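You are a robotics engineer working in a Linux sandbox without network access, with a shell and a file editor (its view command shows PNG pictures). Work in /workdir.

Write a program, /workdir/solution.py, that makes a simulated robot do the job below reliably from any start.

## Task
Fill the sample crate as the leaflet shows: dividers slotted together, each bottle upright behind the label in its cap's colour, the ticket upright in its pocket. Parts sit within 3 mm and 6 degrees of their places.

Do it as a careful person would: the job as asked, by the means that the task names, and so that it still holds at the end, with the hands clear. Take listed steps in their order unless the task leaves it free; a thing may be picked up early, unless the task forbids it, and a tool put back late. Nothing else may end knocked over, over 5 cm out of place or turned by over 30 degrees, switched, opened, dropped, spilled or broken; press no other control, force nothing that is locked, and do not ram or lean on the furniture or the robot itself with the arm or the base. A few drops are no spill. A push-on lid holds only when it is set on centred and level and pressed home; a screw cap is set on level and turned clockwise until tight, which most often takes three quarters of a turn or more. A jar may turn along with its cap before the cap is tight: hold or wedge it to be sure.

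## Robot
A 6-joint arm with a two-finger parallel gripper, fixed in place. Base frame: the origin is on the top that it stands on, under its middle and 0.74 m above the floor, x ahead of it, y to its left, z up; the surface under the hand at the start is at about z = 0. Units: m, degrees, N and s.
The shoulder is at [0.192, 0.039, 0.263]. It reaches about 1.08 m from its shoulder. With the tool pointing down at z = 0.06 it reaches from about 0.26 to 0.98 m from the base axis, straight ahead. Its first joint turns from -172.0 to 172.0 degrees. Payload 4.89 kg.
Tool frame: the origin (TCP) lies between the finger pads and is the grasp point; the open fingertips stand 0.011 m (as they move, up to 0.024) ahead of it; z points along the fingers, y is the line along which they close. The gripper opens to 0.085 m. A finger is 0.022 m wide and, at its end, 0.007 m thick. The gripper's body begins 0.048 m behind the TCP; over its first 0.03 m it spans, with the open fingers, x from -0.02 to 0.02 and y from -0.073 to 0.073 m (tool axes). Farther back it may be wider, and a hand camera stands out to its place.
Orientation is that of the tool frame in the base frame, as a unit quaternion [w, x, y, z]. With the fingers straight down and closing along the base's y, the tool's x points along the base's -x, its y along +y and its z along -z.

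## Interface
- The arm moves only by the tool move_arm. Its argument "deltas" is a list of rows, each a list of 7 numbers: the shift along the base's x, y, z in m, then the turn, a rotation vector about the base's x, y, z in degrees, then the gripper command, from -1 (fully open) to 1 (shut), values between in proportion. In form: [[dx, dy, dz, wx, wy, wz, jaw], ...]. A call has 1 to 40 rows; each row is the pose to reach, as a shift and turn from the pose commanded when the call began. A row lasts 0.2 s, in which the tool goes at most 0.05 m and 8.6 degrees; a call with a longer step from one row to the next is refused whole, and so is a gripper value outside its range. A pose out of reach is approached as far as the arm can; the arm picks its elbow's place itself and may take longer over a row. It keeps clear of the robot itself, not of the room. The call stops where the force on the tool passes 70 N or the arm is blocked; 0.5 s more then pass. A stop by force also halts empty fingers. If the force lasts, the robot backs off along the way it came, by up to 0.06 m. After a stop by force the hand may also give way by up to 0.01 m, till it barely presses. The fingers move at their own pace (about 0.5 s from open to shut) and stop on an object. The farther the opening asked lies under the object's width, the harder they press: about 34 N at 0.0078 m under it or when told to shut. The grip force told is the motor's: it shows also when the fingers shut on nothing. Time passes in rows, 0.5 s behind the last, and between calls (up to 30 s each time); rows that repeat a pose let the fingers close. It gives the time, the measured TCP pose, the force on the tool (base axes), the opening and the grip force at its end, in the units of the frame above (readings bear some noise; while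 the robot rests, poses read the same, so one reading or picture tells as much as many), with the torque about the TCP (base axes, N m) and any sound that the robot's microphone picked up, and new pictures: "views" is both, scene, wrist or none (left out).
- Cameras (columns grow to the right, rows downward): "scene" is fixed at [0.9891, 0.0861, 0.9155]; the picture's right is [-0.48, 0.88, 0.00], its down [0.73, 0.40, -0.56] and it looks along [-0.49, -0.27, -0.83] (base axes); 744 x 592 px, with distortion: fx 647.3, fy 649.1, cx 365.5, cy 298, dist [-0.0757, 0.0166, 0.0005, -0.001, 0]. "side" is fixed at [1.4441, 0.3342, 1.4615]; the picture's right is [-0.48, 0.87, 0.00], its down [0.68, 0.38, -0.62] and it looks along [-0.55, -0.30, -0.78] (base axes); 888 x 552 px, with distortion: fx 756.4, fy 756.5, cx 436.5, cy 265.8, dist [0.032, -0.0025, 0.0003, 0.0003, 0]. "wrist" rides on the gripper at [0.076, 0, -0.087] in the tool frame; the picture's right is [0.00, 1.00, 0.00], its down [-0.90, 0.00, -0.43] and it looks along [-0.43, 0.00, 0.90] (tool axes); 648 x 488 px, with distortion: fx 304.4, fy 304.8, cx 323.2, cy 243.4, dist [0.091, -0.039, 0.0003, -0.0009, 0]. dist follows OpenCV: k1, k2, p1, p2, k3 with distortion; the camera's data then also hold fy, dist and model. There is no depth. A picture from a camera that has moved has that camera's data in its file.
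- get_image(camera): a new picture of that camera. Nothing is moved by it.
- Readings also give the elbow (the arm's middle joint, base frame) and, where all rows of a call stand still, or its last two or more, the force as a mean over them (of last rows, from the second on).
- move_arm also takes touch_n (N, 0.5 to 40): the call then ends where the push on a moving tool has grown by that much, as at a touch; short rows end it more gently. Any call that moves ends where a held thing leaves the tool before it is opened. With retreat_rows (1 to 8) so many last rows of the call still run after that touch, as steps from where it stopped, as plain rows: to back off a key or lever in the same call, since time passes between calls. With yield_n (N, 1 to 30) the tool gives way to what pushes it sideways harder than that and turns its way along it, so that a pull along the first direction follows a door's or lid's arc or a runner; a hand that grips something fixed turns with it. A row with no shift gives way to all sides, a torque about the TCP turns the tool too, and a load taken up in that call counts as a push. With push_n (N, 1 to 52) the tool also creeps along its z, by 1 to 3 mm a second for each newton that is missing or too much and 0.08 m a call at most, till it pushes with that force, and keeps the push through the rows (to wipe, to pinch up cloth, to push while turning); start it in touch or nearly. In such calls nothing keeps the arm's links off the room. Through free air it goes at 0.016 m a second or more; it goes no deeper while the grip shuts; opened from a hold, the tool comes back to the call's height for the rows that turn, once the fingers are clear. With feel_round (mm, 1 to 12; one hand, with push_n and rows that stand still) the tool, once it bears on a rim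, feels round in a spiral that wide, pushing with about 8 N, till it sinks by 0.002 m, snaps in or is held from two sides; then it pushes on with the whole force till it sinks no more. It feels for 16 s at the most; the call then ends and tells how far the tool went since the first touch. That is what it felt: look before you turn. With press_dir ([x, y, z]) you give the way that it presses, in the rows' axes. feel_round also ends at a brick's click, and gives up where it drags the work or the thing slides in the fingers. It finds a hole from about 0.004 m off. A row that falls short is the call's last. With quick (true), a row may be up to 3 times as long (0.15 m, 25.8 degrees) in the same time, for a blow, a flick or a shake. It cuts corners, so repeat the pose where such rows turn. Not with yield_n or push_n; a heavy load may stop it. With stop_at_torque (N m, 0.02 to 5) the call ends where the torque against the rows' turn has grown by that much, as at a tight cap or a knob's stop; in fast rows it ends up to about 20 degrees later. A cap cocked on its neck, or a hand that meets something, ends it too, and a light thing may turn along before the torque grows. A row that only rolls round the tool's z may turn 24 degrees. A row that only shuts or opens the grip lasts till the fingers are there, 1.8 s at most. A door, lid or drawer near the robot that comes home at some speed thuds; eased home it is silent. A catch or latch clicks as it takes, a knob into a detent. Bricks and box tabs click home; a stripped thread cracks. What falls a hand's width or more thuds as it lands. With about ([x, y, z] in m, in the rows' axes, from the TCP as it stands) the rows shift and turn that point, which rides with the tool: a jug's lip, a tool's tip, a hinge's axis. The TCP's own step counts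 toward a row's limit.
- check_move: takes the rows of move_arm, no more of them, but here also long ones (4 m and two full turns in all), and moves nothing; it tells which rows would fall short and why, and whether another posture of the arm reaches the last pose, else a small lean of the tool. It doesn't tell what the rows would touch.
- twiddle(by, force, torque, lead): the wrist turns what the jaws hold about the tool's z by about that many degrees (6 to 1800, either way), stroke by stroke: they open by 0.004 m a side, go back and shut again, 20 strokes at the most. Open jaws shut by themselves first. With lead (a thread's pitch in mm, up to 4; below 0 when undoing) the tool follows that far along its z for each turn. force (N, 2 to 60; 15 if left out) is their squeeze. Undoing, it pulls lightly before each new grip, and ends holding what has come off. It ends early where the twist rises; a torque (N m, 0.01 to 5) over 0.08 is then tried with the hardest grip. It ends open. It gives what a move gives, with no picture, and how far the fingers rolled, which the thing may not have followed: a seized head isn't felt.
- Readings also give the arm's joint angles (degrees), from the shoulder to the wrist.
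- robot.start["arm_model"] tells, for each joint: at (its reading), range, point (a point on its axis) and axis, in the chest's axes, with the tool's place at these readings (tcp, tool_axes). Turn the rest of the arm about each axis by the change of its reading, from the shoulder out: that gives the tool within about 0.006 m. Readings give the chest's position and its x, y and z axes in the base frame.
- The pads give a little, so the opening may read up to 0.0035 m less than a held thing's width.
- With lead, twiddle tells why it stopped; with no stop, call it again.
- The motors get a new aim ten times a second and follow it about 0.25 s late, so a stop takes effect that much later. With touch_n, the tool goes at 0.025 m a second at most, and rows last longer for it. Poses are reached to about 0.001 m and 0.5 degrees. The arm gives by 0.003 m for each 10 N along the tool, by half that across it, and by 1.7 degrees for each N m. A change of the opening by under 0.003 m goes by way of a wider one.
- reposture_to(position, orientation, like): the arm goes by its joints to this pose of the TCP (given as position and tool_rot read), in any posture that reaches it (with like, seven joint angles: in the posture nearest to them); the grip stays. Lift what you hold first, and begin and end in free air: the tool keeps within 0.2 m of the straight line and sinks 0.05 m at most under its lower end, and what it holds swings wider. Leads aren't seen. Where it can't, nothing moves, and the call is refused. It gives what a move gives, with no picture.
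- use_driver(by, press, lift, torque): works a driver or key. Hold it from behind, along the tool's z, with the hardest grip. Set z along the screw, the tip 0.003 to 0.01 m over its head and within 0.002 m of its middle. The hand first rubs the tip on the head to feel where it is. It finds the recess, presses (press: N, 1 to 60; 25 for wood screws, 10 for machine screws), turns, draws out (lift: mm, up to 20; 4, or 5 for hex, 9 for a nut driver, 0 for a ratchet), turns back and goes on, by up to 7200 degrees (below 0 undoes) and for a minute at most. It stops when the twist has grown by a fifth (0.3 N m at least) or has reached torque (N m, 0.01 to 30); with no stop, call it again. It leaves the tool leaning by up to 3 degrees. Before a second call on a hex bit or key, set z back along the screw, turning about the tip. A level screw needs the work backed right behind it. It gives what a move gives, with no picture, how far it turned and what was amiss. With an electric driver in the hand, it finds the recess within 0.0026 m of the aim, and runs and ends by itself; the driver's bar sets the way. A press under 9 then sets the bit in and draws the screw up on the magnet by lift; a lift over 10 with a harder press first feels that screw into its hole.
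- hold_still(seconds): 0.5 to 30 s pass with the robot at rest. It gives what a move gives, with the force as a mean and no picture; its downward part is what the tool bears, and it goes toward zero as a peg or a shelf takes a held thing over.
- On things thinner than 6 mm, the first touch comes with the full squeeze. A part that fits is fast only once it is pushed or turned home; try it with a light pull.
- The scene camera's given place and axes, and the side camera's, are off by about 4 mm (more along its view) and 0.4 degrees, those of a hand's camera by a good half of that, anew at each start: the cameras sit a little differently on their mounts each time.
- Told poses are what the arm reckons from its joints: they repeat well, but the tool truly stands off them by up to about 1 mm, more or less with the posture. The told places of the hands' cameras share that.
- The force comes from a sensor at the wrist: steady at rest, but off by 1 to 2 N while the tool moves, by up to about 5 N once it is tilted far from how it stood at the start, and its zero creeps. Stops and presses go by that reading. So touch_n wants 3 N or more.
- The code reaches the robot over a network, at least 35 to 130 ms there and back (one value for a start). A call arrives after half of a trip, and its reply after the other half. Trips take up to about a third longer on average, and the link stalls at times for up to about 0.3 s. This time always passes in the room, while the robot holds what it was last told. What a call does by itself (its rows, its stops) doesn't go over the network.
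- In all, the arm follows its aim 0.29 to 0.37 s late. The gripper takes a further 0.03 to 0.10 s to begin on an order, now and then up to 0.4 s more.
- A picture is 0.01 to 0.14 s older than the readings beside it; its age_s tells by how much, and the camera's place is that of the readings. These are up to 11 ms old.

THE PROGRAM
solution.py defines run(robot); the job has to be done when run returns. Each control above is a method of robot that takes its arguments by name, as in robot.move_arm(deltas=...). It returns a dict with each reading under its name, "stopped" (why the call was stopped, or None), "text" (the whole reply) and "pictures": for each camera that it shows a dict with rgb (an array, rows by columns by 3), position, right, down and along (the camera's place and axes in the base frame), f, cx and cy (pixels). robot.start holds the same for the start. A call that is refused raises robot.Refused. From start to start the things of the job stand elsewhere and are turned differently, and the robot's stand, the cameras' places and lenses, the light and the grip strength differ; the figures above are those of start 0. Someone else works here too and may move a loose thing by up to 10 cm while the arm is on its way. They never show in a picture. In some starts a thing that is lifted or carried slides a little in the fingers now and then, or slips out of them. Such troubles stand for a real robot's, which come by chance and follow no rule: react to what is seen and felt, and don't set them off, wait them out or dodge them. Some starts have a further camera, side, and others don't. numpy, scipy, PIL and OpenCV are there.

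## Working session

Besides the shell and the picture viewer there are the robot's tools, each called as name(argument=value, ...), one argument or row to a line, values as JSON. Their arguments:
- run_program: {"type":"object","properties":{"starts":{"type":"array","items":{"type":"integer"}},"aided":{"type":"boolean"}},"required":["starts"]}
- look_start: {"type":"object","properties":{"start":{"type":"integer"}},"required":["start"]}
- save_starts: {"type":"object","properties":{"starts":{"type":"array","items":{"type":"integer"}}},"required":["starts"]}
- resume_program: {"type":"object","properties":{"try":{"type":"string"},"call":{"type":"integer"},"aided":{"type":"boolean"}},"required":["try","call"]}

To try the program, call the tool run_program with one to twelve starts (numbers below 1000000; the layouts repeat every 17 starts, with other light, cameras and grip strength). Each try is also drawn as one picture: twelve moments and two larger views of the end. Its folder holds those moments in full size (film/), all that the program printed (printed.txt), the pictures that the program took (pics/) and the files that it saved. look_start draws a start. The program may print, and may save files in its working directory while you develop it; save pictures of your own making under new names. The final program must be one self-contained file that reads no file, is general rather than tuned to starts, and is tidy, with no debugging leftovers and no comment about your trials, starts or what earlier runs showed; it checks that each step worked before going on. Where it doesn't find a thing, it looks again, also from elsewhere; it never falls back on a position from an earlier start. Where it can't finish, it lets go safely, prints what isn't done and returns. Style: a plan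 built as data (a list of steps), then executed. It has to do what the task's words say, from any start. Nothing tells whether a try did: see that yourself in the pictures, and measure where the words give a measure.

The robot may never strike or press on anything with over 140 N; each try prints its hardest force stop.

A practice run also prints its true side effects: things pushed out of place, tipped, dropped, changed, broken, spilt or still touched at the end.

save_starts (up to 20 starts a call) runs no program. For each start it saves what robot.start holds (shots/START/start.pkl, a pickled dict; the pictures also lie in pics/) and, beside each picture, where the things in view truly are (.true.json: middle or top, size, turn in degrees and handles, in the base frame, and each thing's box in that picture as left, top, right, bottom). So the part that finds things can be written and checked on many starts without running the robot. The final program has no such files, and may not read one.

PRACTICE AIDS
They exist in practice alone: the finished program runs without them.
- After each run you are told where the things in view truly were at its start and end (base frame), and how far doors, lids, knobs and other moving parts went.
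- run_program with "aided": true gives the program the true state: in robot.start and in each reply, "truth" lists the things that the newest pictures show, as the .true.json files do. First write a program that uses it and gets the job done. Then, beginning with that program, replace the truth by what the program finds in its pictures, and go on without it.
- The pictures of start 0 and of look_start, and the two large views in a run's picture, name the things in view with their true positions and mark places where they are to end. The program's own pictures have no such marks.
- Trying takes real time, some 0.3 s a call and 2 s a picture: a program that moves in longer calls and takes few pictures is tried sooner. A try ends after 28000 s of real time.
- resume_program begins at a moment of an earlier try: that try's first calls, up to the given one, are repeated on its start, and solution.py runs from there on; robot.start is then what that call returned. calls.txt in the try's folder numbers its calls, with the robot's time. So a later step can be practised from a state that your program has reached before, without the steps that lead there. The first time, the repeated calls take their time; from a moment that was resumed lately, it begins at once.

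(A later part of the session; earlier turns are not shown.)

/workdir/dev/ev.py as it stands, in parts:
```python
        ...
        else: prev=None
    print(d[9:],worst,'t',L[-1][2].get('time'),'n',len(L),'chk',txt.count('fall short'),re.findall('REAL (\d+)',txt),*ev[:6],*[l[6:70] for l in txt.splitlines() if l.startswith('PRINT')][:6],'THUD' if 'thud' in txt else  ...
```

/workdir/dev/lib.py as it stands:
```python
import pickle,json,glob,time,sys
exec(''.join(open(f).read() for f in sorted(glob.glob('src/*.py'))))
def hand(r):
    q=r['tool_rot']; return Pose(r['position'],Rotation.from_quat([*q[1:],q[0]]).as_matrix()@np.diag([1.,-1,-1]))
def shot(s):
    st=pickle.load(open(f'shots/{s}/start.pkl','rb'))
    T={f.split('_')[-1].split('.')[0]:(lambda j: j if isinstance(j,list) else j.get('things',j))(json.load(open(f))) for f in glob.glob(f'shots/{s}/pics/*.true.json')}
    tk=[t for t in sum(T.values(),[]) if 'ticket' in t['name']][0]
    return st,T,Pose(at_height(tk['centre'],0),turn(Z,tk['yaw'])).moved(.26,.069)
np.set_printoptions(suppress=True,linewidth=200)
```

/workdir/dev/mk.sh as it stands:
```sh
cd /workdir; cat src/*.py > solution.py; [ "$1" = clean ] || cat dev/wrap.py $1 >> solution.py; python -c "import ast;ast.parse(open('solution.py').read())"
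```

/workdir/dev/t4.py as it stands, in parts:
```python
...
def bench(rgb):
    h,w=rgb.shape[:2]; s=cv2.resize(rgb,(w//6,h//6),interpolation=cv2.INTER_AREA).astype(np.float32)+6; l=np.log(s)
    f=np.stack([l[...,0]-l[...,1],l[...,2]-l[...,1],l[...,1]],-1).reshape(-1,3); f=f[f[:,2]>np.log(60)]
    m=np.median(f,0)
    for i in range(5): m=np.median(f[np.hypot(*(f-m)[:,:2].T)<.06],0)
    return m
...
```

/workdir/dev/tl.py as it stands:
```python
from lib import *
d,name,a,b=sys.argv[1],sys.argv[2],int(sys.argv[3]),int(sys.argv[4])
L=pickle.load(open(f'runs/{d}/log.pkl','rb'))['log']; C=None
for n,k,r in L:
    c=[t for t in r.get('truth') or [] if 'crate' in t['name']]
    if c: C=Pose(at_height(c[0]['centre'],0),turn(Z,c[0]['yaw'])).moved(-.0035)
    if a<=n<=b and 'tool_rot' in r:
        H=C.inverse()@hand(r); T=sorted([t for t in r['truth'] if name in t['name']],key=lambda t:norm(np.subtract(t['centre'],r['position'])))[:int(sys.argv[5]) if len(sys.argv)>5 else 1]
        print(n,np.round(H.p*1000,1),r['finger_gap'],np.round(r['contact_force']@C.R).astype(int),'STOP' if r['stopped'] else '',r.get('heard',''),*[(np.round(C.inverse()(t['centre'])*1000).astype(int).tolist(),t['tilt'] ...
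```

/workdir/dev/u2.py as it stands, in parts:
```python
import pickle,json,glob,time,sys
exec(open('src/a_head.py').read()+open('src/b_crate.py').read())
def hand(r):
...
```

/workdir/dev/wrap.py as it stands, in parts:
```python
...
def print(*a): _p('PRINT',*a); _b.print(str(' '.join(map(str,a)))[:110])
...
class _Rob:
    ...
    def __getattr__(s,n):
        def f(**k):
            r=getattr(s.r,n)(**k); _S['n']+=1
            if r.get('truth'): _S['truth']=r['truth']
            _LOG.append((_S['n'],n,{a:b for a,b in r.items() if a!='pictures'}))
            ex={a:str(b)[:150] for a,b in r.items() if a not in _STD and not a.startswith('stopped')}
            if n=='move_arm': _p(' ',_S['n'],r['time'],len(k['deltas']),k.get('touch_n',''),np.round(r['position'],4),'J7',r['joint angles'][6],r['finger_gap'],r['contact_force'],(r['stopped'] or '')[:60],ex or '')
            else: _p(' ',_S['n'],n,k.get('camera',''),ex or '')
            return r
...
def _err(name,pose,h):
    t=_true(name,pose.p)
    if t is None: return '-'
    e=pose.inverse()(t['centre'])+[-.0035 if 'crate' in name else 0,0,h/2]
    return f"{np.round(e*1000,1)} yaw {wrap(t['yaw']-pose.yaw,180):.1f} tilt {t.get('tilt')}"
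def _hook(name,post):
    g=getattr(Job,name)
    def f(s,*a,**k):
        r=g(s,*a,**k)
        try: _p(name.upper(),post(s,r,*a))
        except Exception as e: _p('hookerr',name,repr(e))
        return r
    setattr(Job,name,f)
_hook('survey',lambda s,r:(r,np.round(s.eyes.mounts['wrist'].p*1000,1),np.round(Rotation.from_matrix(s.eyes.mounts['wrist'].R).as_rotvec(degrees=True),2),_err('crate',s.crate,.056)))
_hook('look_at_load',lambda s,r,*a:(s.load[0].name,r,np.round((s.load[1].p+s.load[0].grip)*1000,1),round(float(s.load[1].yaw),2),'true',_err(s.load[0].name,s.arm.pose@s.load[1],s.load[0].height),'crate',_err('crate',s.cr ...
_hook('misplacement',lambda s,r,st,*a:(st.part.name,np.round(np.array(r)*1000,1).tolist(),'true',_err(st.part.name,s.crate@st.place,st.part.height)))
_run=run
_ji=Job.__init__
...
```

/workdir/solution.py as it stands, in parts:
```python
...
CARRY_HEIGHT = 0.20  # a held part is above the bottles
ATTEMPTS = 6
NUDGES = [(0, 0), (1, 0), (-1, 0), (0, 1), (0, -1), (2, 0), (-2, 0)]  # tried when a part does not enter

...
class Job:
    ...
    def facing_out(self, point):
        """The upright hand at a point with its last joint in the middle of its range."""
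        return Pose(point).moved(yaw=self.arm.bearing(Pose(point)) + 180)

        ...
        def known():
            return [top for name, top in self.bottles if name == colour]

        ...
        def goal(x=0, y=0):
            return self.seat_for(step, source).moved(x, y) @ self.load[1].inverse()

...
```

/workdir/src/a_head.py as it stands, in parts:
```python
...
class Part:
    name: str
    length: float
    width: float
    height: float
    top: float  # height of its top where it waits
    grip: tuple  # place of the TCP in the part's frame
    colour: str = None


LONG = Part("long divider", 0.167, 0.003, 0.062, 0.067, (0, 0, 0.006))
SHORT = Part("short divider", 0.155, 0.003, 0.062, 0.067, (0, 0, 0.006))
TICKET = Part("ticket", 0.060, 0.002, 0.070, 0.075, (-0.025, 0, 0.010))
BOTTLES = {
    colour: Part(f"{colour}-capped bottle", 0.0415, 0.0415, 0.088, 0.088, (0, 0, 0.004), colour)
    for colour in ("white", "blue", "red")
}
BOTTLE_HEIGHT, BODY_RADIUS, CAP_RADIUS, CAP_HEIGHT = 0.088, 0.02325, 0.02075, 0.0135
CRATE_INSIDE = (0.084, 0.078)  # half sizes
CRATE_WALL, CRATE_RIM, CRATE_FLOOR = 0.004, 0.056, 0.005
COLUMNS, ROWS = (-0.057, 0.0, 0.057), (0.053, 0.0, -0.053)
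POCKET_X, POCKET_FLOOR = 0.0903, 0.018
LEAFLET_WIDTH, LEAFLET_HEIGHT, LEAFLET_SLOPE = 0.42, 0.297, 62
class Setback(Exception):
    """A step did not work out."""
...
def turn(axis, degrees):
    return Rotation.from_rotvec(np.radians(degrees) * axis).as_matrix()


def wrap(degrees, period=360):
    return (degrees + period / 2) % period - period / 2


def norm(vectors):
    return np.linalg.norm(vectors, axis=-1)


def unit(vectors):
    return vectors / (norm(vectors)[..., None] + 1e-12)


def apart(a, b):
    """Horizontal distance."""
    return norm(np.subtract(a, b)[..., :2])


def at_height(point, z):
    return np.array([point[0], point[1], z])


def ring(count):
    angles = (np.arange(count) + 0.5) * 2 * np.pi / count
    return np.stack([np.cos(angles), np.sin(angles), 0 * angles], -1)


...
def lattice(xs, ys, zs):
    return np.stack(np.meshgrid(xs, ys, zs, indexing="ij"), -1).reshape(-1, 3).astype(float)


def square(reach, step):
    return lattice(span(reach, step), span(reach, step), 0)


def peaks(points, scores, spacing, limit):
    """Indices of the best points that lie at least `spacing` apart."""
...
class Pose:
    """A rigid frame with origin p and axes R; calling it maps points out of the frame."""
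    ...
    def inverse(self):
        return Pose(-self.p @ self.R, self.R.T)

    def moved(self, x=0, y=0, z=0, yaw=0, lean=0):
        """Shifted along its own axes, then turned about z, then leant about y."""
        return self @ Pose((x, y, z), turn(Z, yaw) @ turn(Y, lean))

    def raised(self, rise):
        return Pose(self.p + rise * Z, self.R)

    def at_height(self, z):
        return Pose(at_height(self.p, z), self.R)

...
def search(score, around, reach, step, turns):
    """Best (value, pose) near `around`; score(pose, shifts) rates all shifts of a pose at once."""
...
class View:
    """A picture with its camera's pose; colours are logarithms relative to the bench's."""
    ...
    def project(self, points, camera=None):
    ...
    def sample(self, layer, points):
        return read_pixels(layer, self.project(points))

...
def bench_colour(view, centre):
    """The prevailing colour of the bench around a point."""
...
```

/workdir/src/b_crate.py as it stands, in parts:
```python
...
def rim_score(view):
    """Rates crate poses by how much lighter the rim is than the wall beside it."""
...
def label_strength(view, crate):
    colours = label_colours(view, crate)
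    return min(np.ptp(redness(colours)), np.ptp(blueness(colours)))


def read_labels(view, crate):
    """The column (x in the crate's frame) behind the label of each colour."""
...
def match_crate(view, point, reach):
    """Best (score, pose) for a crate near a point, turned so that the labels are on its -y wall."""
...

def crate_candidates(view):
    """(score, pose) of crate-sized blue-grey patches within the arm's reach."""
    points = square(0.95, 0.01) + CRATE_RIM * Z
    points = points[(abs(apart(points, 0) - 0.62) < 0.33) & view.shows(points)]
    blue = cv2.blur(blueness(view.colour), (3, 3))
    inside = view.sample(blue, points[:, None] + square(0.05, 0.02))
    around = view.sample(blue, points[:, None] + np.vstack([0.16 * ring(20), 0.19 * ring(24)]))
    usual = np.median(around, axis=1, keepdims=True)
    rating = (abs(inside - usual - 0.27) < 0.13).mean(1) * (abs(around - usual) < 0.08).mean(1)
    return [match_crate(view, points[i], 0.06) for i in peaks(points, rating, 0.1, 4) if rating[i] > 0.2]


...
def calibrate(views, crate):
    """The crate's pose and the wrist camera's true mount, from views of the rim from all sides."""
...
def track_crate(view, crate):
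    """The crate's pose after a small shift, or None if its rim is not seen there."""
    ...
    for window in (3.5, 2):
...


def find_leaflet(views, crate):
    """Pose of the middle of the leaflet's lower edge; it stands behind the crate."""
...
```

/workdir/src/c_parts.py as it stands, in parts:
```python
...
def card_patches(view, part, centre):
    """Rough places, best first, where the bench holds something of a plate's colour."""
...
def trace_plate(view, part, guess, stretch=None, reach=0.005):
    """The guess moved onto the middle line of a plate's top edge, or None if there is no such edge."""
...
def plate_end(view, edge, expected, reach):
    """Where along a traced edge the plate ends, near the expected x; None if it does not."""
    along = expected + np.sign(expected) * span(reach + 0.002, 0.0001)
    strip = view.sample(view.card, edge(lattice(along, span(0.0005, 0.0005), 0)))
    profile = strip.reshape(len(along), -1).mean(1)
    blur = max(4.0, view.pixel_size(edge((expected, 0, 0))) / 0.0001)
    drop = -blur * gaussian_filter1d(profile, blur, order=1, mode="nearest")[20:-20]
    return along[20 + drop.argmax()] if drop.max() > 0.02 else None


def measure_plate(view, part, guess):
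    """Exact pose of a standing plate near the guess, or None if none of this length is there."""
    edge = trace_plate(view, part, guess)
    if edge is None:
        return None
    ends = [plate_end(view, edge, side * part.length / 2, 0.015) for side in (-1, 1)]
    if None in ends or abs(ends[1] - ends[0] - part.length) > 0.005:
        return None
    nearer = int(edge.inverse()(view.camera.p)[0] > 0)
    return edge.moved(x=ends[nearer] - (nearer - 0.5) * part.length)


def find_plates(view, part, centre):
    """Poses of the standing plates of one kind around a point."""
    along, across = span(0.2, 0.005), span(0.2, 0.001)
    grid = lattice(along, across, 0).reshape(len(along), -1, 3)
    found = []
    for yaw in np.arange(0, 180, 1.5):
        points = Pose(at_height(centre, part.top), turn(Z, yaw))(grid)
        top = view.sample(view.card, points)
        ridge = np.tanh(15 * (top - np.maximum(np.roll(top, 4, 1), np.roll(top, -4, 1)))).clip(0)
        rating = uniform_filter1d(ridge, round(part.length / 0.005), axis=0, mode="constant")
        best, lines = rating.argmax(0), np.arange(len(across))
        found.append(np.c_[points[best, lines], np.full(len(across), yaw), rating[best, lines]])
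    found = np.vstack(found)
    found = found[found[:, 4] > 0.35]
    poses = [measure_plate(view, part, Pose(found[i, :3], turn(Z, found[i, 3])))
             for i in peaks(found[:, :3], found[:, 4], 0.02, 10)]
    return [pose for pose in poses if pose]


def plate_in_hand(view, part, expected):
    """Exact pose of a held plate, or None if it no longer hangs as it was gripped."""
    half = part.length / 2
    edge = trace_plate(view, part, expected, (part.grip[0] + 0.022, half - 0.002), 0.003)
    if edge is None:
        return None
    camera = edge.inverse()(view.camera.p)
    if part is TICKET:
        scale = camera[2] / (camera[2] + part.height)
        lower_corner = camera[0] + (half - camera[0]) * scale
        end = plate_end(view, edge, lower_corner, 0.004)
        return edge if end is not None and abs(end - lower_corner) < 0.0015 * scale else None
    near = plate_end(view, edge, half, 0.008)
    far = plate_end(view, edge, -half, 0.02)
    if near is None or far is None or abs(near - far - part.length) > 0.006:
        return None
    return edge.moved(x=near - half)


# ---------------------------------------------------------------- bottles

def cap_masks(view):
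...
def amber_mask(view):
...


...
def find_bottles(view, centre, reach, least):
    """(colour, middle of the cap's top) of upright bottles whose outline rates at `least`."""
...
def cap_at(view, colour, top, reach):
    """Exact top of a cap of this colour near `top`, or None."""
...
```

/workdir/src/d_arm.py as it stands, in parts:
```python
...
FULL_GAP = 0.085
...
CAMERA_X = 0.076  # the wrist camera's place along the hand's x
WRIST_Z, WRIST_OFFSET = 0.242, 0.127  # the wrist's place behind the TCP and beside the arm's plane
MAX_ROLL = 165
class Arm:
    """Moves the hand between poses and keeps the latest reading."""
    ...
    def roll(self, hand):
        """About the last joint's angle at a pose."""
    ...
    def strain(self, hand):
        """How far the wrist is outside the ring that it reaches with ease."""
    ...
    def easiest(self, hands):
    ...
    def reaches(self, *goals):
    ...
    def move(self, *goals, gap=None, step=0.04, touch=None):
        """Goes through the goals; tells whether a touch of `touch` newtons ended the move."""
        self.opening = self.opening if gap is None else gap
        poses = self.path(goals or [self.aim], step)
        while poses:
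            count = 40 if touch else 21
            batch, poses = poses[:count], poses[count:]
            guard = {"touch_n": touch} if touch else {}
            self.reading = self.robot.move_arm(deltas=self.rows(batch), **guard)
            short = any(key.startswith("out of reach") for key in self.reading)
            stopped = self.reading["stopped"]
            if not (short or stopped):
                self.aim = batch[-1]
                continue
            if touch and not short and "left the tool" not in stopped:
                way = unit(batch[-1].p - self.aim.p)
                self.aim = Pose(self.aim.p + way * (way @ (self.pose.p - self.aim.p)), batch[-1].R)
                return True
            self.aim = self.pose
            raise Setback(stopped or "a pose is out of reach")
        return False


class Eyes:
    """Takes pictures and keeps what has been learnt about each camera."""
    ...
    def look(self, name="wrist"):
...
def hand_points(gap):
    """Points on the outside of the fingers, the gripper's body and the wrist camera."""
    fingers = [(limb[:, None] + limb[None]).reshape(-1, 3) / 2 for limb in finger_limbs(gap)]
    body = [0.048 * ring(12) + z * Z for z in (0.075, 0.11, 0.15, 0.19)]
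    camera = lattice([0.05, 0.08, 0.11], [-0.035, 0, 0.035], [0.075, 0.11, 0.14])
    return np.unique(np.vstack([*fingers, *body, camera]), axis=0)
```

View /workdir/v/a.png

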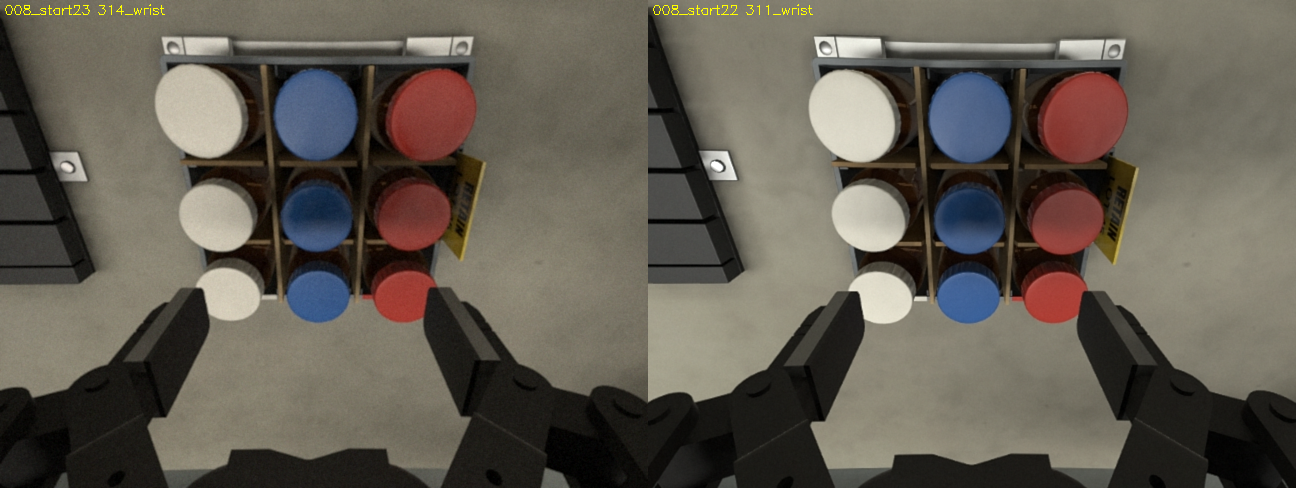

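```bash
cd /workdir; for s in 19 6; do n=$(grep -B1 -E "PRINT.*(not in the fingers|left the tool)" runs/008_start$s/log.txt | head -1 | awk '{print $1}'); python dev/tl.py 008_start$s blue $((n-3)) $((n+2)) 3; echo; done; python dev/tl.py 008_start17 long 46 49;  python dev/tl.py 008_start17 white 95 98; python dev/tl.py 008_start7 blue 172 179
```

```text
140 [192.1  73.7 119.5] 0.0623 [ 0 -1  1]   ([248, 44, 44], 0) ([181, -114, 44], 0) ([362, -71, 44], 0)
141 [191.8  73.8  91.8] 0.0623 [-1 -1  0]   ([248, 44, 44], 0) ([181, -114, 44], 0) ([362, -71, 44], 0)
142 [191.8  73.8  91.7] 0.0 [ 0 -1  0]   ([248, 44, 44], 0) ([181, -114, 44], 0) ([362, -71, 44], 0)
143 [191.9  73.7 199.6] 0.0 [-1  0  0]   ([248, 44, 44], 0) ([181, -114, 44], 0) ([362, -71, 44], 0)
144 [191.9  73.7 199.4] 0.0847 [0 0 0]   ([248, 44, 44], 0) ([181, -114, 44], 0) ([362, -71, 44], 0)

191 [ 354.6 -104.1   92.4] 0.0408 [0 2 1]   ([353, -104, 44], 0) ([-1, 0, 49], 0) ([-1, 54, 49], 0)
192 [ 354.4 -104.9  122.2] 0.0396 [ 1  2 -1]   ([349, -101, 55], 16) ([-1, 0, 49], 0) ([-1, 54, 49], 0)
194 [ 354.  -103.8  147. ] 0.0 [1 1 0] STOP  ([362, -98, 44], 0) ([-1, 0, 49], 0) ([-1, 54, 49], 0)
195 [ 354.5 -104.3  199.9] 0.0 [ 0  1 -1]   ([362, -98, 44], 0) ([-1, 0, 49], 0) ([-1, 54, 49], 0)
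196 [ 354.5 -104.2  199.7] 0.0852 [ 0  0 -1]   ([362, -98, 44], 0) ([-1, 0, 49], 0) ([-1, 54, 49], 0)

46 [-261.7   89.2   72.7] 0.0033 [-1  2  0]   ([-261, 90, 36], 1)
47 [-261.7   89.1  102.4] 0.0026 [-1  0  0]   ([-261, 89, 66], 0)
48 [ -1.  -27.1 144.1] 0.0026 [-1  0  0]   ([0, -27, 99], 0)
95 [  75.7 -198.7   92.3] 0.0403 [-1  0  0]   ([77, -198, 44], 0)
96 [  76.  -198.8  122.1] 0.0403 [-1  0  0]   ([77, -198, 74], 0)
97 [-57.1  52.1 197.6] 0.0403 [-1  0  0]   ([-57, 53, 147], 0)
172 [ 281.6 -169.4  120.4] 0.062 [ 0 -1  3]   ([282, -169, 44], 0)
173 [ 281.4 -169.5   92.1] 0.062 [0 0 2]   ([282, -169, 44], 0)
174 [ 281.2 -169.2   92.6] 0.0404 [ 0 -1  5]   ([282, -169, 44], 0)
175 [ 281.3 -169.5  122.2] 0.0404 [-1  0  0]   ([282, -170, 74], 0)
177 [  -2.1 -200.1  112.4] 0.0404 [1 0 1]   ([-4, -200, 62], 2)
178 [  -1.7 -200.1   95.4] 0.0404 [1 0 2] STOP  ([-3, -200, 45], 2)
179 [  -1.7 -200.1   95.4] 0.0699 [1 0 1]   ([-2, -201, 44], 0)
```

```bash
cd /workdir; python - <<'E'
s=open('src/a_head.py').read()
s=s.replace("0.075, (-0.025, 0, 0.010))","0.075, 0.008)").replace("(0, 0, 0.006))","0.006)").replace("(0, 0, 0.004), colour","0.004, colour")
s=s.replace("    grip: tuple  # place of the TCP in the part's frame\n    colour: str = None\n","    grip: float  # height of the TCP above its top\n    colour: str = None  # of a bottle's cap\n")
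open('src/a_head.py','w').write(s)

s=open('src/c_parts.py').read()
a=s.index("def measure_plate"); b=s.index("def find_plates")
s=s[:a]+'''def plate_ends(view, part, edge):
    """How far each end of a traced edge lies along it from where it is expected; infinite if unseen."""
    return np.array([plate_end(view, edge, x, 0.015) - x for x in (-part.length / 2, part.length / 2)])


def measure_plate(view, part, guess):
    """Exact pose of a standing plate near the guess, or None if none of this length is there."""
    edge = trace_plate(view, part, guess)
    if edge is None:
        return None
    ends = plate_ends(view, part, edge)
    if np.isinf(ends).any() or np.ptp(ends) > 0.005:
        return None
    nearer = int(edge.inverse()(view.camera.p)[0] > 0)
    return edge.moved(x=ends[nearer])


'''+s[b:]
s=s.replace("near the expected x; None if it does not.","near the expected x; infinite if it does not.").replace("if drop.max() > 0.02 else None","if drop.max() > 0.02 else np.inf")
a=s.index("def plate_in_hand"); b=s.index("# ---------------------------------------------------------------- bottles")
s=s[:a]+'''def divider_in_hand(view, part, expected):
    """Exact pose of a held divider, or None; one that has slid down looks shorter."""
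    half = part.length / 2
    edge = trace_plate(view, part, expected, (0.022, half - 0.002), 0.003)
    if edge is None:
        return None
    near, far = plate_end(view, edge, half, 0.012), plate_end(view, edge, 0.01 - half, 0.022)
    if np.isinf([near, far]).any():
        return None
    camera = edge.inverse()(view.camera.p)
    corner = camera + (near * X - camera) * part.length / (near - far)
    return edge.moved(*(corner - half * X))


def ticket_in_hand(view, part, expected):
    """Exact pose of the held ticket from its upright edge that faces the camera, or None."""
    side = expected.moved(part.length / 2, 0, -part.height / 2, lean=90)
    edge = trace_plate(view, part, side, reach=0.003)
    return edge and Pose(expected.p + edge.p - side.p, expected.R)


'''+s[b:]
s+='''def bottle_in_hand(view, part, expected):
    """Pose of a held bottle, exact along the line in which the fingers close, or None."""
    top = cap_at(view, part.colour, expected(0.003 * X), 0.008)
    return None if top is None else expected.moved(y=expected.inverse()(top)[1])


def find_lying_bottle(view, colour, centre, reach, standing):
    """Middle of a bottle that lies on the bench, x toward its cap, or None; `standing` are known tops."""
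    amber, cap = amber_mask(view), cap_masks(view)[colour]
    if colour == "white":
        cap = cap * (2.5 * view.light - 2.2).clip(0.2, 1)
    for top in standing:
        outline = view.project(top + np.vstack([0.028 * ring(12) - drop * Z for drop in (0, BOTTLE_HEIGHT)]))
        for mask in (amber, cap):
            cv2.fillConvexPoly(mask, cv2.convexHull(outline.clip(-9999, 9999).astype(np.int32)), 0)
    body = lattice(np.linspace(-0.04, 0.02, 7), span(0.02, 0.01), 0)
    lid = lattice([0.034, 0.038, 0.042], span(0.015, 0.0075), [0, 0.01])
    beside = np.vstack([lattice(span(0.04, 0.016), [-0.03, 0.03], 0), lattice([-0.054, 0.054], span(0.02, 0.01), 0)])

    def score(pose, shifts):
        def share(mask, points):
            return view.sample(mask, pose(points) + shifts).mean(-1)
        return (share(amber, body) - 0.5 * share(amber, beside)) * np.sqrt(share(cap, lid))

    spots = at_height(centre, BODY_RADIUS) + square(reach, 0.01)
    rating = view.sample(amber, spots[:, None] + square(0.018, 0.009)).mean(1)
    found = [search(score, Pose(spots[i]), 0.03, 0.003, range(0, 360, 10))
             for i in peaks(spots, rating, 0.05, 6) if rating[i] > 0.5]
    value, pose = max(found, key=lambda option: option[0], default=(0, None))
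    return search(score, pose, 0.004, 0.001, span(8, 2))[1] if value > 0.45 else None


'''
open('src/c_parts.py','w').write(s)

s=open('src/d_arm.py').read()
s=s.replace('''                self.aim = batch[-1]
                continue
''','''                # After a touch the commanded height is known only roughly; the readings refine it.
                self.aim = batch[-1].raised(0.2 * (self.pose.p[2] - batch[-1].p[2]) * (not touch))
                continue
''')
s=s.replace('''    body = [0.048 * ring(12) + z * Z for z in (0.075, 0.11, 0.15, 0.19)]
''','''    body = [0.048 * ring(12) + z * Z for z in (0.075, 0.11, 0.15)]
    body += [0.06 * ring(12) + z * Z for z in (0.19, 0.24, 0.29)]
''').replace("the gripper's body and the wrist camera","the gripper's body, the wrist and its camera")
open('src/d_arm.py','w').write(s)
E
cat > src/e_job.py <<'E'
# ---------------------------------------------------------------- the plan


@dataclass(frozen=True)
class Step:
    part: Part
    place: Pose  # of the seated part, in the crate's frame
    turns: tuple  # turns about its upright axis with which it may go in
    entry: float  # height above its seat at which it first meets something
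    release: float  # opening that frees it without touching its neighbours
    glide: float = 0.0  # last stretch that it slides by itself, where the fingers have no room


def make_plan(columns):
    """The leaflet's steps; `columns` gives the column behind the label of each colour."""
    def seated(part, x, y, yaw=0, floor=CRATE_FLOOR):
        return Pose((x, y, floor + part.height), turn(Z, yaw))

    either_way, diagonals = (0, 180), (43, 137, 223, 317)
    return [
        *(Step(LONG, seated(LONG, 0, y), either_way, 0.051, 0.02) for y in (0.0265, -0.0265)),
        *(Step(SHORT, seated(SHORT, x, 0, 90), either_way, 0.062, 0.02) for x in (-0.0285, 0.0285)),
        *(Step(part, seated(part, columns[colour], y), diagonals, 0.062, 0.052)
          for colour, part in BOTTLES.items() for y in ROWS),
        Step(TICKET, seated(TICKET, POCKET_X, 0, 90, POCKET_FLOOR), either_way, 0.038, 0.008, glide=0.017),
    ]


# ---------------------------------------------------------------- carrying it out

SAFE_HEIGHT = 0.35  # the hand is above everything on the bench
CARRY_HEIGHT = 0.21  # a held part is above the bottles
ATTEMPTS = 6
NUDGES = 0.0015 * np.array([(0, 0), (0, 0), (1, 0), (-1, 0), (0, 1), (0, -1), (2, 0), (-2, 0)])


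class Job:
    """Knows where things stand and carries out the steps of the plan."""

    def __init__(self, robot):
        self.arm = Arm(robot)
        self.eyes = Eyes(self.arm)
        self.crate = self.leaflet = None
        self.rack = None  # (view, point in it) where plates were last seen
        self.bottles = []  # (colour, top) of those that stand on the bench
        self.part = self.held = self.source = None  # what is held, its pose in the hand, where it stood

    # ------------------------------------------------------------ finding the crate

    def survey(self):
        """Finds crate, leaflet and bottles and calibrates the cameras; gives the labels' columns."""
        arm, eyes = self.arm, self.eyes
        arm.move(arm.aim.at_height(max(SAFE_HEIGHT, arm.aim.p[2])))
        crate = self.find_crate()
        hands = sorted((crate.moved(yaw=90 * k) for k in range(4)), key=arm.roll)
        hands = [hand.moved(yaw=arm.roll(hand) - np.clip(arm.roll(hand), -150, 150)) for hand in hands]
        views = []
        for index, x, y, z in [(0, -0.02, 0, 0.16), (1, -0.06, 0.04, 0.26), (1, 0, -0.03, 0.17),
                               (2, -0.02, 0, 0.16), (3, 0, 0.03, 0.17), (3, -0.06, -0.04, 0.26)]:
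            arm.move(hands[index].moved(x, y, z))
            views.append(eyes.look())
        self.crate, eyes.mounts["wrist"] = calibrate(views, crate)
        fixed = [self.align(name) for name in eyes.fixed]
        rating, self.leaflet = find_leaflet(fixed, self.crate)
        if rating < 0.5:
            _, self.leaflet = find_leaflet(fixed + views, self.crate)
        self.note_bottles(fixed, self.crate.p)
        return read_labels(max(views, key=lambda view: label_strength(view, self.crate)), self.crate)

    def align(self, name):
        """Corrects a fixed camera's colours and place by the crate in its first picture; gives that view."""
        eyes, picture = self.eyes, self.arm.robot.start["pictures"][name]
        eyes.bench[name] = bench_colour(View(picture), self.crate.p)
        view = eyes.view(name, picture)
        rating, seen = search(rim_score(view), self.crate, 0.035, 0.001, [0])
        if rating > 0.6:
            eyes.mounts[name] = Pose((self.crate.p - seen.p) @ view.told.R)
        return eyes.view(name, picture)

    def crate_spots(self):
        """Places to look for the crate: where the fixed cameras see it, then all round the arm."""
        for name in self.eyes.fixed:
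            yield from (crate.p for crate in find_crates(self.eyes.look(name)))
        for bearing in range(-70, 51, 20):
            yield self.arm.axis + turn(Z, bearing) @ (0.55 * X)

    def find_crate(self):
        arm = self.arm
        for spot in self.crate_spots():
            halfway = unit(unit(at_height(spot, 0)) + unit(at_height(arm.aim.p, 0))) * apart(spot, 0)
            arm.move(*(arm.facing_out(at_height(point, SAFE_HEIGHT)) for point in (halfway, spot)))
            view = self.eyes.look()
            for crate in find_crates(view):
                self.eyes.bench["wrist"] = bench_colour(view, crate.p)
                arm.move(arm.facing_out(at_height(crate.p, SAFE_HEIGHT)))
                return crate
        raise Setback("the crate is not to be seen")

    # ------------------------------------------------------------ moving about

    def travel(self, goal, gap=None):
        """Goes to a pose by way of the carrying height, keeping in front of the leaflet."""
        start = self.arm.aim
        height = max(CARRY_HEIGHT, goal.p[2])
        way = [start.at_height(max(height, start.p[2]))]
        if apart(start.p, goal.p) > 0.1:
            for end in (start, goal):
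                x, y, _ = self.leaflet.inverse()(end.p)
                if y > -0.02:
                    way.append(Pose(self.leaflet((x, -0.03, height)), end.R))
        self.arm.move(*way, goal.at_height(height), goal, gap=gap)

    def clearance(self, points, but=None):
        """Least distance of points from the bench, the leaflet, the crate and the bottles except one."""
        x, y, z = self.leaflet.inverse()(points).T
        slope = np.radians(LEAFLET_SLOPE)
        leaflet = np.max([abs(x) - LEAFLET_WIDTH / 2, z * np.cos(slope) - y * np.sin(slope),
                          z - LEAFLET_HEIGHT * np.sin(slope)], axis=0) - 0.012
        x, y, z = self.crate.inverse()(points).T
        crate = np.max([abs(x) - 0.097, abs(y) - 0.084, z - 0.095], axis=0)
        bottles = [np.maximum(apart(points, top) - BODY_RADIUS, z - top[2])
                   for _, top in self.bottles if but is None or apart(top, but) > 0.03]
        return np.min([z, leaflet, crate, *bottles])

    def in_crate(self, point):
        return (abs(self.crate.inverse()(point)[:2]) < np.add(CRATE_INSIDE, 0.016)).all()

    def on_bench(self, point):
        """Whether a point is in the working space: outside the crate and not behind the leaflet."""
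        x, y, _ = self.leaflet.inverse()(point)
        return not self.in_crate(point) and y < (0.03 if abs(x) < LEAFLET_WIDTH / 2 else 0.18)

    def search_views(self):
        """Views of the bench: from the fixed cameras, then also from the hand at several places."""
        yield from map(self.eyes.look, self.eyes.fixed)
        for x, y in [(-0.22, -0.05), (0.1, -0.2), (0.34, -0.1), (0.24, 0.04)]:
            hand = self.arm.facing_out(self.crate((x, y, SAFE_HEIGHT)))
            if self.arm.reaches(hand):
                self.travel(hand, gap=FULL_GAP)
                yield from map(self.eyes.look, ["wrist", *self.eyes.fixed])

    def spare_spot(self):
        """A free place on the bench in front of the crate."""
        view = self.eyes.look(self.eyes.fixed[0])
        amber = amber_mask(view)

        def merit(spot):
            clutter = view.sample(amber, at_height(spot, 0.02) + square(0.06, 0.01)).mean()
            return (min(self.clearance(spot[None]), 0.08) - self.arm.strain(Pose(spot))
                    - 0.2 * clutter - 0.05 * apart(spot, self.crate.p))

        return at_height(max(self.crate(lattice(span(0.15, 0.03), [-0.17, -0.2, -0.23], 0.08)), key=merit), 0)

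    # ------------------------------------------------------------ fetching plates

    def plates_in_rack(self, part):
        view, spot = self.rack
        return [plate for plate in find_plates(view, part, spot) if self.on_bench(plate.p)]

    def plate_sightings(self, part):
        """Standing plates of one kind: where they were last seen, then from ever wider searches."""
        if self.rack:
            yield from self.plates_in_rack(part)
        for view in self.search_views():
            for spot in filter(self.on_bench, card_patches(view, part, self.crate.p)):
                hand = Pose(at_height(spot, CARRY_HEIGHT), self.crate.R)
                hand = self.arm.easiest([hand, hand.moved(yaw=180)])
                if self.arm.reaches(hand):
                    self.travel(hand, gap=FULL_GAP)
                    self.rack = (self.eyes.look(), spot)
                    yield from self.plates_in_rack(part)
                    break

    def fetch_plate(self, part):
        for plate in self.plate_sightings(part):
            plate = self.arm.easiest([plate, plate.moved(yaw=180)])
            self.travel(plate.moved(part.length / 2 - 0.008 - CAMERA_X, 0, 0.06), gap=0.03)
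            plate = measure_plate(self.eyes.look(), part, plate)
            if plate:
                self.pick(part, plate, plate.raised(part.grip), 0.02)
                return
        raise Setback(f"no standing {part.name} is to be seen")

    # ------------------------------------------------------------ fetching bottles

    def note_bottles(self, views, centre, reach=0.6):
        """Adds the standing bottles in these views to the known ones."""
        for view in views:
            for colour, top in find_bottles(view, centre, reach, 0.62 if reach < 0.15 else 0.78):
                if self.on_bench(top):
                    self.forget_bottle(top)
                    self.bottles.append((colour, top))

    def forget_bottle(self, top):
        self.bottles = [known for known in self.bottles if apart(known[1], top) > 0.04]

    def known_bottle(self, colour, point):
        """Top of the known bottle of this colour that is nearest to a point, or None."""
        tops = [top for name, top in self.bottles if name == colour]
        return min(tops, key=lambda top: apart(top, point), default=None)

    def seek_bottle(self, part):
        """Looks around till a bottle of this kind is known to stand; one that lies is stood up."""
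        for view in self.search_views():
            self.note_bottles([view], self.crate.p)
            if self.known_bottle(part.colour, self.crate.p) is not None:
                return
            standing = [top for _, top in self.bottles]
            lying = find_lying_bottle(view, part.colour, self.crate.p, 0.65, standing)
            if lying and self.on_bench(lying.p) and self.stand_up(part, lying, standing):
                return
        raise Setback(f"no {part.name} is to be seen")

    def best_grasp(self, hands, gaps, top):
        """(hand, opening) out of these: clear of other things, in reach, and as upright as can be."""
        arm, options, refused = self.arm, [], []
        for gap in gaps:
            points = hand_points(gap)
            for hand in hands:
                room = min(self.clearance(hand.raised(rise)(points), but=top) for rise in (0, 0.04))
                if room > 0.001 and abs(arm.roll(hand)) < MAX_ROLL:
                    cost = (hand.tilt + 1000 * arm.strain(hand) - 1200 * min(room, 0.01) - 800 * gap
                            + abs(arm.roll(hand) - arm.roll(arm.aim)) / 50)
                    options.append((cost, hand, gap))
        for _, hand, gap in sorted(options, key=lambda option: option[0]):
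            wrist = hand(WRIST_Z * Z)
            if sum(norm(wrist - other) < 0.02 for other in refused) < 3:
                if arm.reaches(hand.at_height(CARRY_HEIGHT), hand.raised(0.05), hand.raised(-0.005)):
                    return hand, gap
                refused.append(wrist)
        raise Setback("the hand cannot get at a bottle")

    def fetch_bottle(self, part):
        """Picks a bottle by its cap; one that needs a leaning hand is first brought nearer."""
        top = self.crate.p
        for _ in range(10):
            if self.known_bottle(part.colour, top) is None:
                self.seek_bottle(part)
            top = self.known_bottle(part.colour, top)
            self.forget_bottle(top)
            hands = [Pose(top).moved(z=part.grip, yaw=yaw, lean=lean)
                     for lean in span(50, 10) for yaw in range(0, 360, 15)]
            hand, gap = self.best_grasp(hands, (0.062, 0.052), top)
            self.travel(hand.raised(0.06), gap=gap)
            seen = self.confirm_bottle(part, top, 0.015)
            if seen is not None and self.clearance(hand(hand_points(gap)) + seen - top, but=seen) > 0:
                self.arm.move(Pose(seen, hand.R).raised(part.grip + 0.03), step=0.02)
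                seen = self.confirm_bottle(part, seen, 0.004)
                if seen is not None:
                    self.forget_bottle(seen)
                    self.pick(part, Pose(seen).moved(yaw=hand.yaw), Pose(seen, hand.R).raised(part.grip), gap)
                    if hand.tilt < 1:
                        return
                    top = self.set_down()
                    continue
            self.look_around()
        raise Setback(f"no {part.name} stays where it was seen")

    def confirm_bottle(self, part, top, tolerance):
        """Exact top of the bottle that the wrist camera should see at `top`, or None."""
        self.forget_bottle(top)
        self.note_bottles([self.eyes.look()], top, 0.1)
        seen = self.known_bottle(part.colour, top)
        return seen if seen is not None and apart(seen, top) < tolerance else None

    def look_around(self):
        """Rises and takes note of where the bottles stand now."""
        self.arm.move(self.arm.aim.at_height(max(CARRY_HEIGHT, self.arm.aim.p[2])))
        self.note_bottles(map(self.eyes.look, self.eyes.fixed), self.crate.p)
        self.note_bottles([self.eyes.look()], self.arm.aim.p, 0.14)

    def stand_up(self, part, lying, standing):
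        """Takes a lying bottle by its body and stands it on a free spot; False if none lies there."""
        def grasp(middle):
            hands = [middle.moved(0.008, 0, 0.005, yaw=yaw, lean=lean)
                     for yaw, lean in [(0, 20), (0, 30), (180, -45), (180, -52)]]
            return self.best_grasp(hands, (0.075, 0.06), None)

        hand, gap = grasp(lying)
        self.travel(hand.at_height(0.16), gap=FULL_GAP)
        lying = find_lying_bottle(self.eyes.look(), part.colour, lying.p, 0.08, standing)
        if lying is None:
            return False
        hand, gap = grasp(lying)
        bottle = lying.moved(BOTTLE_HEIGHT / 2, lean=90)
        self.travel(hand.at_height(0.13), gap=gap)
        self.pick(part, bottle, hand, gap, rise=0.08)
        self.set_down()
        return True

    # ------------------------------------------------------------ holding

    def pick(self, part, pose, hand, gap, rise=0.03):
        """Grips a part at `pose`, coming from `rise` above `hand`, and lifts it as far."""
        arm = self.arm
        arm.move(hand.raised(rise), gap=gap, step=0.02)
        if arm.move(hand, touch=6):
            raise Setback("the fingers met something on their way down")
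        arm.move(gap=0)
        self.part, self.source = part, pose
        self.held = Pose(arm.pose.inverse()(pose.p) * (1, 0, 1), hand.R.T @ pose.R)
        self.check_grip()
        arm.move(hand.raised(rise), step=0.015)
        self.check_grip()

    def check_grip(self):
        width = self.part.width
        if not max(0.4 * width, width - 0.005) < self.arm.gap < width + 0.007:
            raise Setback("it is not in the fingers")

    def hand_for(self, pose):
        """The hand's pose that brings the held part to `pose`."""
        return pose @ self.held.inverse()

    def lower(self, seat, height, touch, step=0.004):
        """Lowers the held part toward `height` above a seat till it touches; gives the height reached."""
        self.arm.move(self.hand_for(seat.raised(height)), step=step, touch=touch)
        self.check_grip()
        return self.arm.pose(self.held.p)[2] - seat.p[2]

    def touch_down(self):
        """Brings the held part upright onto a free spot of the bench; gives its pose there."""
        arm, spot = self.arm, Pose(self.spare_spot(), self.crate.R).raised(self.part.height)
        points = hand_points(0.07)
        seats = [spot.moved(yaw=yaw) for yaw in range(0, 360, 15 if self.part.colour else 180)]
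        for seat in sorted(seats, key=lambda seat: abs(arm.roll(self.hand_for(seat)))):
            hand = self.hand_for(seat)
            if self.clearance(hand(points)) > 0.004 and arm.reaches(hand.at_height(CARRY_HEIGHT), hand):
                self.travel(hand.raised(0.05))
                self.lower(seat, -0.04, 5)
                return seat
        raise Setback("there is no room to set it down")

    def set_down(self):
        """Stands the held part on a free spot and lets go of it; gives the place of its top."""
        top = self.touch_down().p
        if self.part.colour:
            self.bottles.append((self.part.colour, top))
        self.release(0.07)
        return top

    def regrip(self):
        """Lets the held divider settle level on the bench between loose fingers and grips it anew."""
        arm = self.arm
        hand = self.hand_for(self.touch_down()).at_height(self.part.height + self.part.grip)
        arm.move(gap=self.part.width + 0.004)
        arm.move(hand, step=0.005)
        arm.move(gap=0)
        self.held = Pose(-self.part.grip * Z)
        self.check_grip()

    def release(self, gap):
        self.arm.move(gap=gap)
        self.part = None
        self.arm.move(self.arm.aim.moved(z=0.05), step=0.015)

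    def put_back(self):
        """Stands the held plate in the slot that it came from; tells whether it went in."""
        self.travel(self.hand_for(self.source.raised(0.04)))
        for y in (0, 0.0006, -0.0006, 0.0012, -0.0012):
            slot = self.source.moved(y=y)
            self.arm.move(self.hand_for(slot.raised(0.03)), step=0.015)
            if self.lower(slot, -0.004, 4, step=0.002) < 0.01:
                self.release(0.02)
                return True
        return False

    def free_hand(self):
        """Puts down whatever is held and lifts the hand clear."""
        arm = self.arm
        if self.part and arm.gap > 0.4 * self.part.width:
            try:
                if self.part.colour or not self.put_back():
                    self.set_down()
            except Setback:
                if arm.gap > 0.0008:
                    arm.move(arm.aim.at_height(0.04), step=0.005, touch=5)
                self.release(arm.gap + 0.012)
        self.part = None
        arm.move(arm.aim.at_height(max(CARRY_HEIGHT, arm.aim.p[2])), gap=max(arm.opening, 0.008))

    # ------------------------------------------------------------ placing

    def look_at_load(self):
        """Measures the held part and the crate in one picture; tells whether the part was made out."""
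        self.check_grip()
        view, hand = self.eyes.look(), self.arm.pose
        self.crate = track_crate(view, self.crate) or self.crate
        measure = bottle_in_hand if self.part.colour else ticket_in_hand if self.part is TICKET else divider_in_hand
        pose = measure(view, self.part, hand @ self.held)
        if pose:
            self.held = hand.inverse() @ pose
        return pose is not None

    def seat_of(self, step):
        return self.arm.easiest([self.crate @ step.place.moved(yaw=angle) for angle in step.turns])

    def thread_divider(self, step, seat):
        """Starts a divider in its grooves: one end dips in and moves up to the wall, then the other."""
        corner = Pose((step.part.length / 2, 0, -step.part.height))
        rim = CRATE_RIM - CRATE_FLOOR

        def tipped(x, z, lean):
            return self.hand_for((seat @ corner).moved(x, 0, z, lean=lean) @ corner.inverse())

        self.arm.move(tipped(-0.002, step.entry + 0.008, 4), step=0.015)
        if self.arm.move(tipped(-0.002, rim - 0.006, 4), step=0.003, touch=4):
            return False
        self.arm.move(tipped(0.0012, rim - 0.006, 4), tipped(0.0012, rim - 0.007, 4),
                      tipped(0.0012, rim - 0.014, 0), tipped(0, rim - 0.016, 0), step=0.001)
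        return True

    def push_home(self, step, seat):
        """Lowers the held part into its place; tells whether it was felt to go all the way."""
        if step.part in (LONG, SHORT):
            if not self.thread_divider(step, seat):
                return False
        else:
            self.arm.move(self.hand_for(seat.raised(step.entry + 0.016)), step=0.015)
        if step.glide:
            return self.lower(seat, step.glide, 4, step=0.002) < step.glide + 0.004
        height = self.lower(seat, -0.005, 8)
        if 0.002 < height < 0.02 and not step.part.colour:
            height = self.lower(seat, -0.005, 15, step=0.002)
        return height < (0.02 if step.part.colour else 0.004)

    def insert(self, step):
        """Carries the held part to the crate, tries till it is home, and lets go."""
        divider = step.part in (LONG, SHORT)
        for x, y in NUDGES * (0.4 if divider else 1):
            self.travel(self.hand_for(self.seat_of(step).raised(0.108 if step.part.colour else step.entry + 0.025)))
            measured = self.look_at_load()
            if (measured or not divider) and self.push_home(step, self.seat_of(step).moved(x, y)):
                self.release(step.release)
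                return
            if divider:
                self.regrip()
        raise Setback("it does not go in")

    # ------------------------------------------------------------ checking

    def inspect(self):
        """A view of the whole crate from above its front or back."""
        hand = self.arm.easiest([self.crate.moved(yaw=yaw).moved(-0.01, 0, 0.17) for yaw in (90, 270)])
        self.arm.move(self.arm.aim.at_height(max(0.17, self.arm.aim.p[2])))
        self.travel(hand, gap=FULL_GAP)
        view = self.eyes.look()
        self.crate = track_crate(view, self.crate) or self.crate
        return view

    def placement(self, step, view):
        """(pose, distance from its place) of the step's part in the crate; (None, inf) if it is not there."""
        part, seat = step.part, self.seat_of(step)
        if part.colour:
            top = cap_at(view, part.colour, seat.p, 0.008)
            if top is None:
                return None, np.inf
            x, y, _ = (top - seat.p) @ self.crate.R
            return Pose(top, seat.R), max(abs(x), abs(y) - 0.002)  # its cell holds it close along y
        edge = trace_plate(view, part, seat, reach=0.008)
        if edge is None:
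            return None, np.inf
        lean = 0.004 if part is TICKET else 0  # the ticket's top may rest to either side
        return seat, max(apart(edge.p, seat.p) - lean, abs(plate_ends(view, part, edge)).max() - 0.002)

    def carry_out(self, step, pose=None):
        """Places the step's part, which is at `pose` if it is in the crate, and checks that it sits well."""
        part = step.part
        for attempt in range(ATTEMPTS):
            try:
                if pose:
                    self.travel(pose.raised(0.07), gap=step.release)
                    self.pick(part, pose, pose.raised(part.grip), step.release)
                elif part.colour:
                    self.fetch_bottle(part)
                else:
                    self.fetch_plate(part)
                self.insert(step)
            except Setback as trouble:
                print(f"{part.name}: {trouble}")
                self.free_hand()
                self.look_around()
            pose, error = self.placement(step, self.inspect())
            if error < (0.0018 if attempt < 2 else TOLERANCE):
                return
        raise Setback(f"the {part.name} could not be placed")


def run(robot):
    job, to_do = Job(robot), None
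    try:
        plan = make_plan(job.survey())
        to_do = list(plan)
        while to_do:
            job.carry_out(to_do[0])
            to_do.pop(0)
        view = job.inspect()
        loose = [step for step in plan if step.part not in (LONG, SHORT)]
        to_do = [step for step in loose if job.placement(step, view)[1] > TOLERANCE]
        while to_do:
            job.carry_out(to_do[0], job.placement(to_do[0], view)[0])
            to_do.pop(0)
    except Setback as trouble:
        left = "the whole job" if to_do is None else ", ".join(step.part.name for step in to_do)
        print(f"Stopped because {trouble}. Not done: {left}.")
    job.free_hand()
    job.arm.move(job.arm.aim.at_height(SAFE_HEIGHT), gap=FULL_GAP)
E
python - <<'E'
s=open('/workdir/src/b_crate.py').read()
s=s.replace('''def crate_candidates(view):
    """(score, pose) of crate-sized blue-grey patches within the arm's reach."""''','''def find_crates(view):
    """Poses, best first, of blue-grey patches within the arm's reach that have a crate's rim."""''')
s=s.replace('''    return [match_crate(view, points[i], 0.06) for i in peaks(points, rating, 0.1, 4) if rating[i] > 0.2]
''','''    found = [match_crate(view, points[i], 0.06) for i in peaks(points, rating, 0.1, 4) if rating[i] > 0.1]
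    return [crate for score, crate in sorted(found, key=lambda option: -option[0]) if score > 0.95]
''')
open('/workdir/src/b_crate.py','w').write(s)
s=open('/workdir/src/e_job.py').read()
s=s.replace("ATTEMPTS = 6\n","TOLERANCE = 0.003\nATTEMPTS = 6\n")
open('/workdir/src/e_job.py','w').write(s)
s=open('/workdir/dev/wrap.py').read()
a=s.index("_hook('look_at_load'"); b=s.index("_run=run")
s=s[:a]+'''_hook('look_at_load',lambda s,r,*a:(s.part.name,r,np.round((s.held.p+s.part.grip*Z)*1000,1),round(float(s.held.yaw),2),'true',_err(s.part.name,s.arm.pose@s.held,s.part.height)))
_hook('placement',lambda s,r,st,*a:(st.part.name,round(float(r[1])*1000,1),'true',_err(st.part.name,s.crate@st.place,st.part.height)))
_hook('push_home',lambda s,r,st,seat:(st.part.name,bool(r),round(float(s.arm.pose(s.held.p)[2]-seat.p[2])*1000,1)))
for _n in ('regrip','set_down','stand_up','look_around','seek_bottle','put_back'): _hook(_n,lambda s,r,*a:r)
'''+s[b:]
s=s.replace("            _LOG.append((_S['n'],n,{a:b for a,b in r.items() if a!='pictures'}))","            _LOG.append((_S['n'],n,{**r,'pictures':{c:{**p,'rgb':cv2.imencode('.png',p['rgb'])[1]} for c,p in (r.get('pictures') or {}).items()}}))")
open('/workdir/dev/wrap.py','w').write(s)
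s=open('/workdir/dev/ev.py').read()
a=s.index("    print(d[9:]")
s=s[:a]+'''    cnt={k:txt.count('\\n'+k) for k in('REGRIP','SET_DOWN','STAND_UP','LOOK_AROUND','SEEK','PUT_BACK','PUSH_HOME')}; cnt['False']=txt.count('False'); cnt['thud']=txt.count('thud')
    pl={}
    for m in re.finditer(r"PLACEMENT \\('[^']*?(div|bot|tic)[a-z]*', ([-\\d.inf]+)",txt): pl[m[1]]=max(pl.get(m[1],-9),float(m[2]))
    print(d[14:],*[f'{k} {v[0]}/{v[1]}' for k,v in worst.items()],'| seen',*pl.values(),'| t',L[-1][2].get('time'),*[f'{k[:5]}={v}' for k,v in cnt.items() if v and (k,v)!=('PUSH_HOME',14)],*ev[:3],*[l[6:60] for l in txt.splitlines() if l.startswith('PRINT')][:3])
'''
open('/workdir/dev/ev.py','w').write(s)
E
sh dev/mk.sh; python -m pyflakes src/a_head.py 2>&1 | head -3
```

```text
python3.13: No module named pyflakes
```

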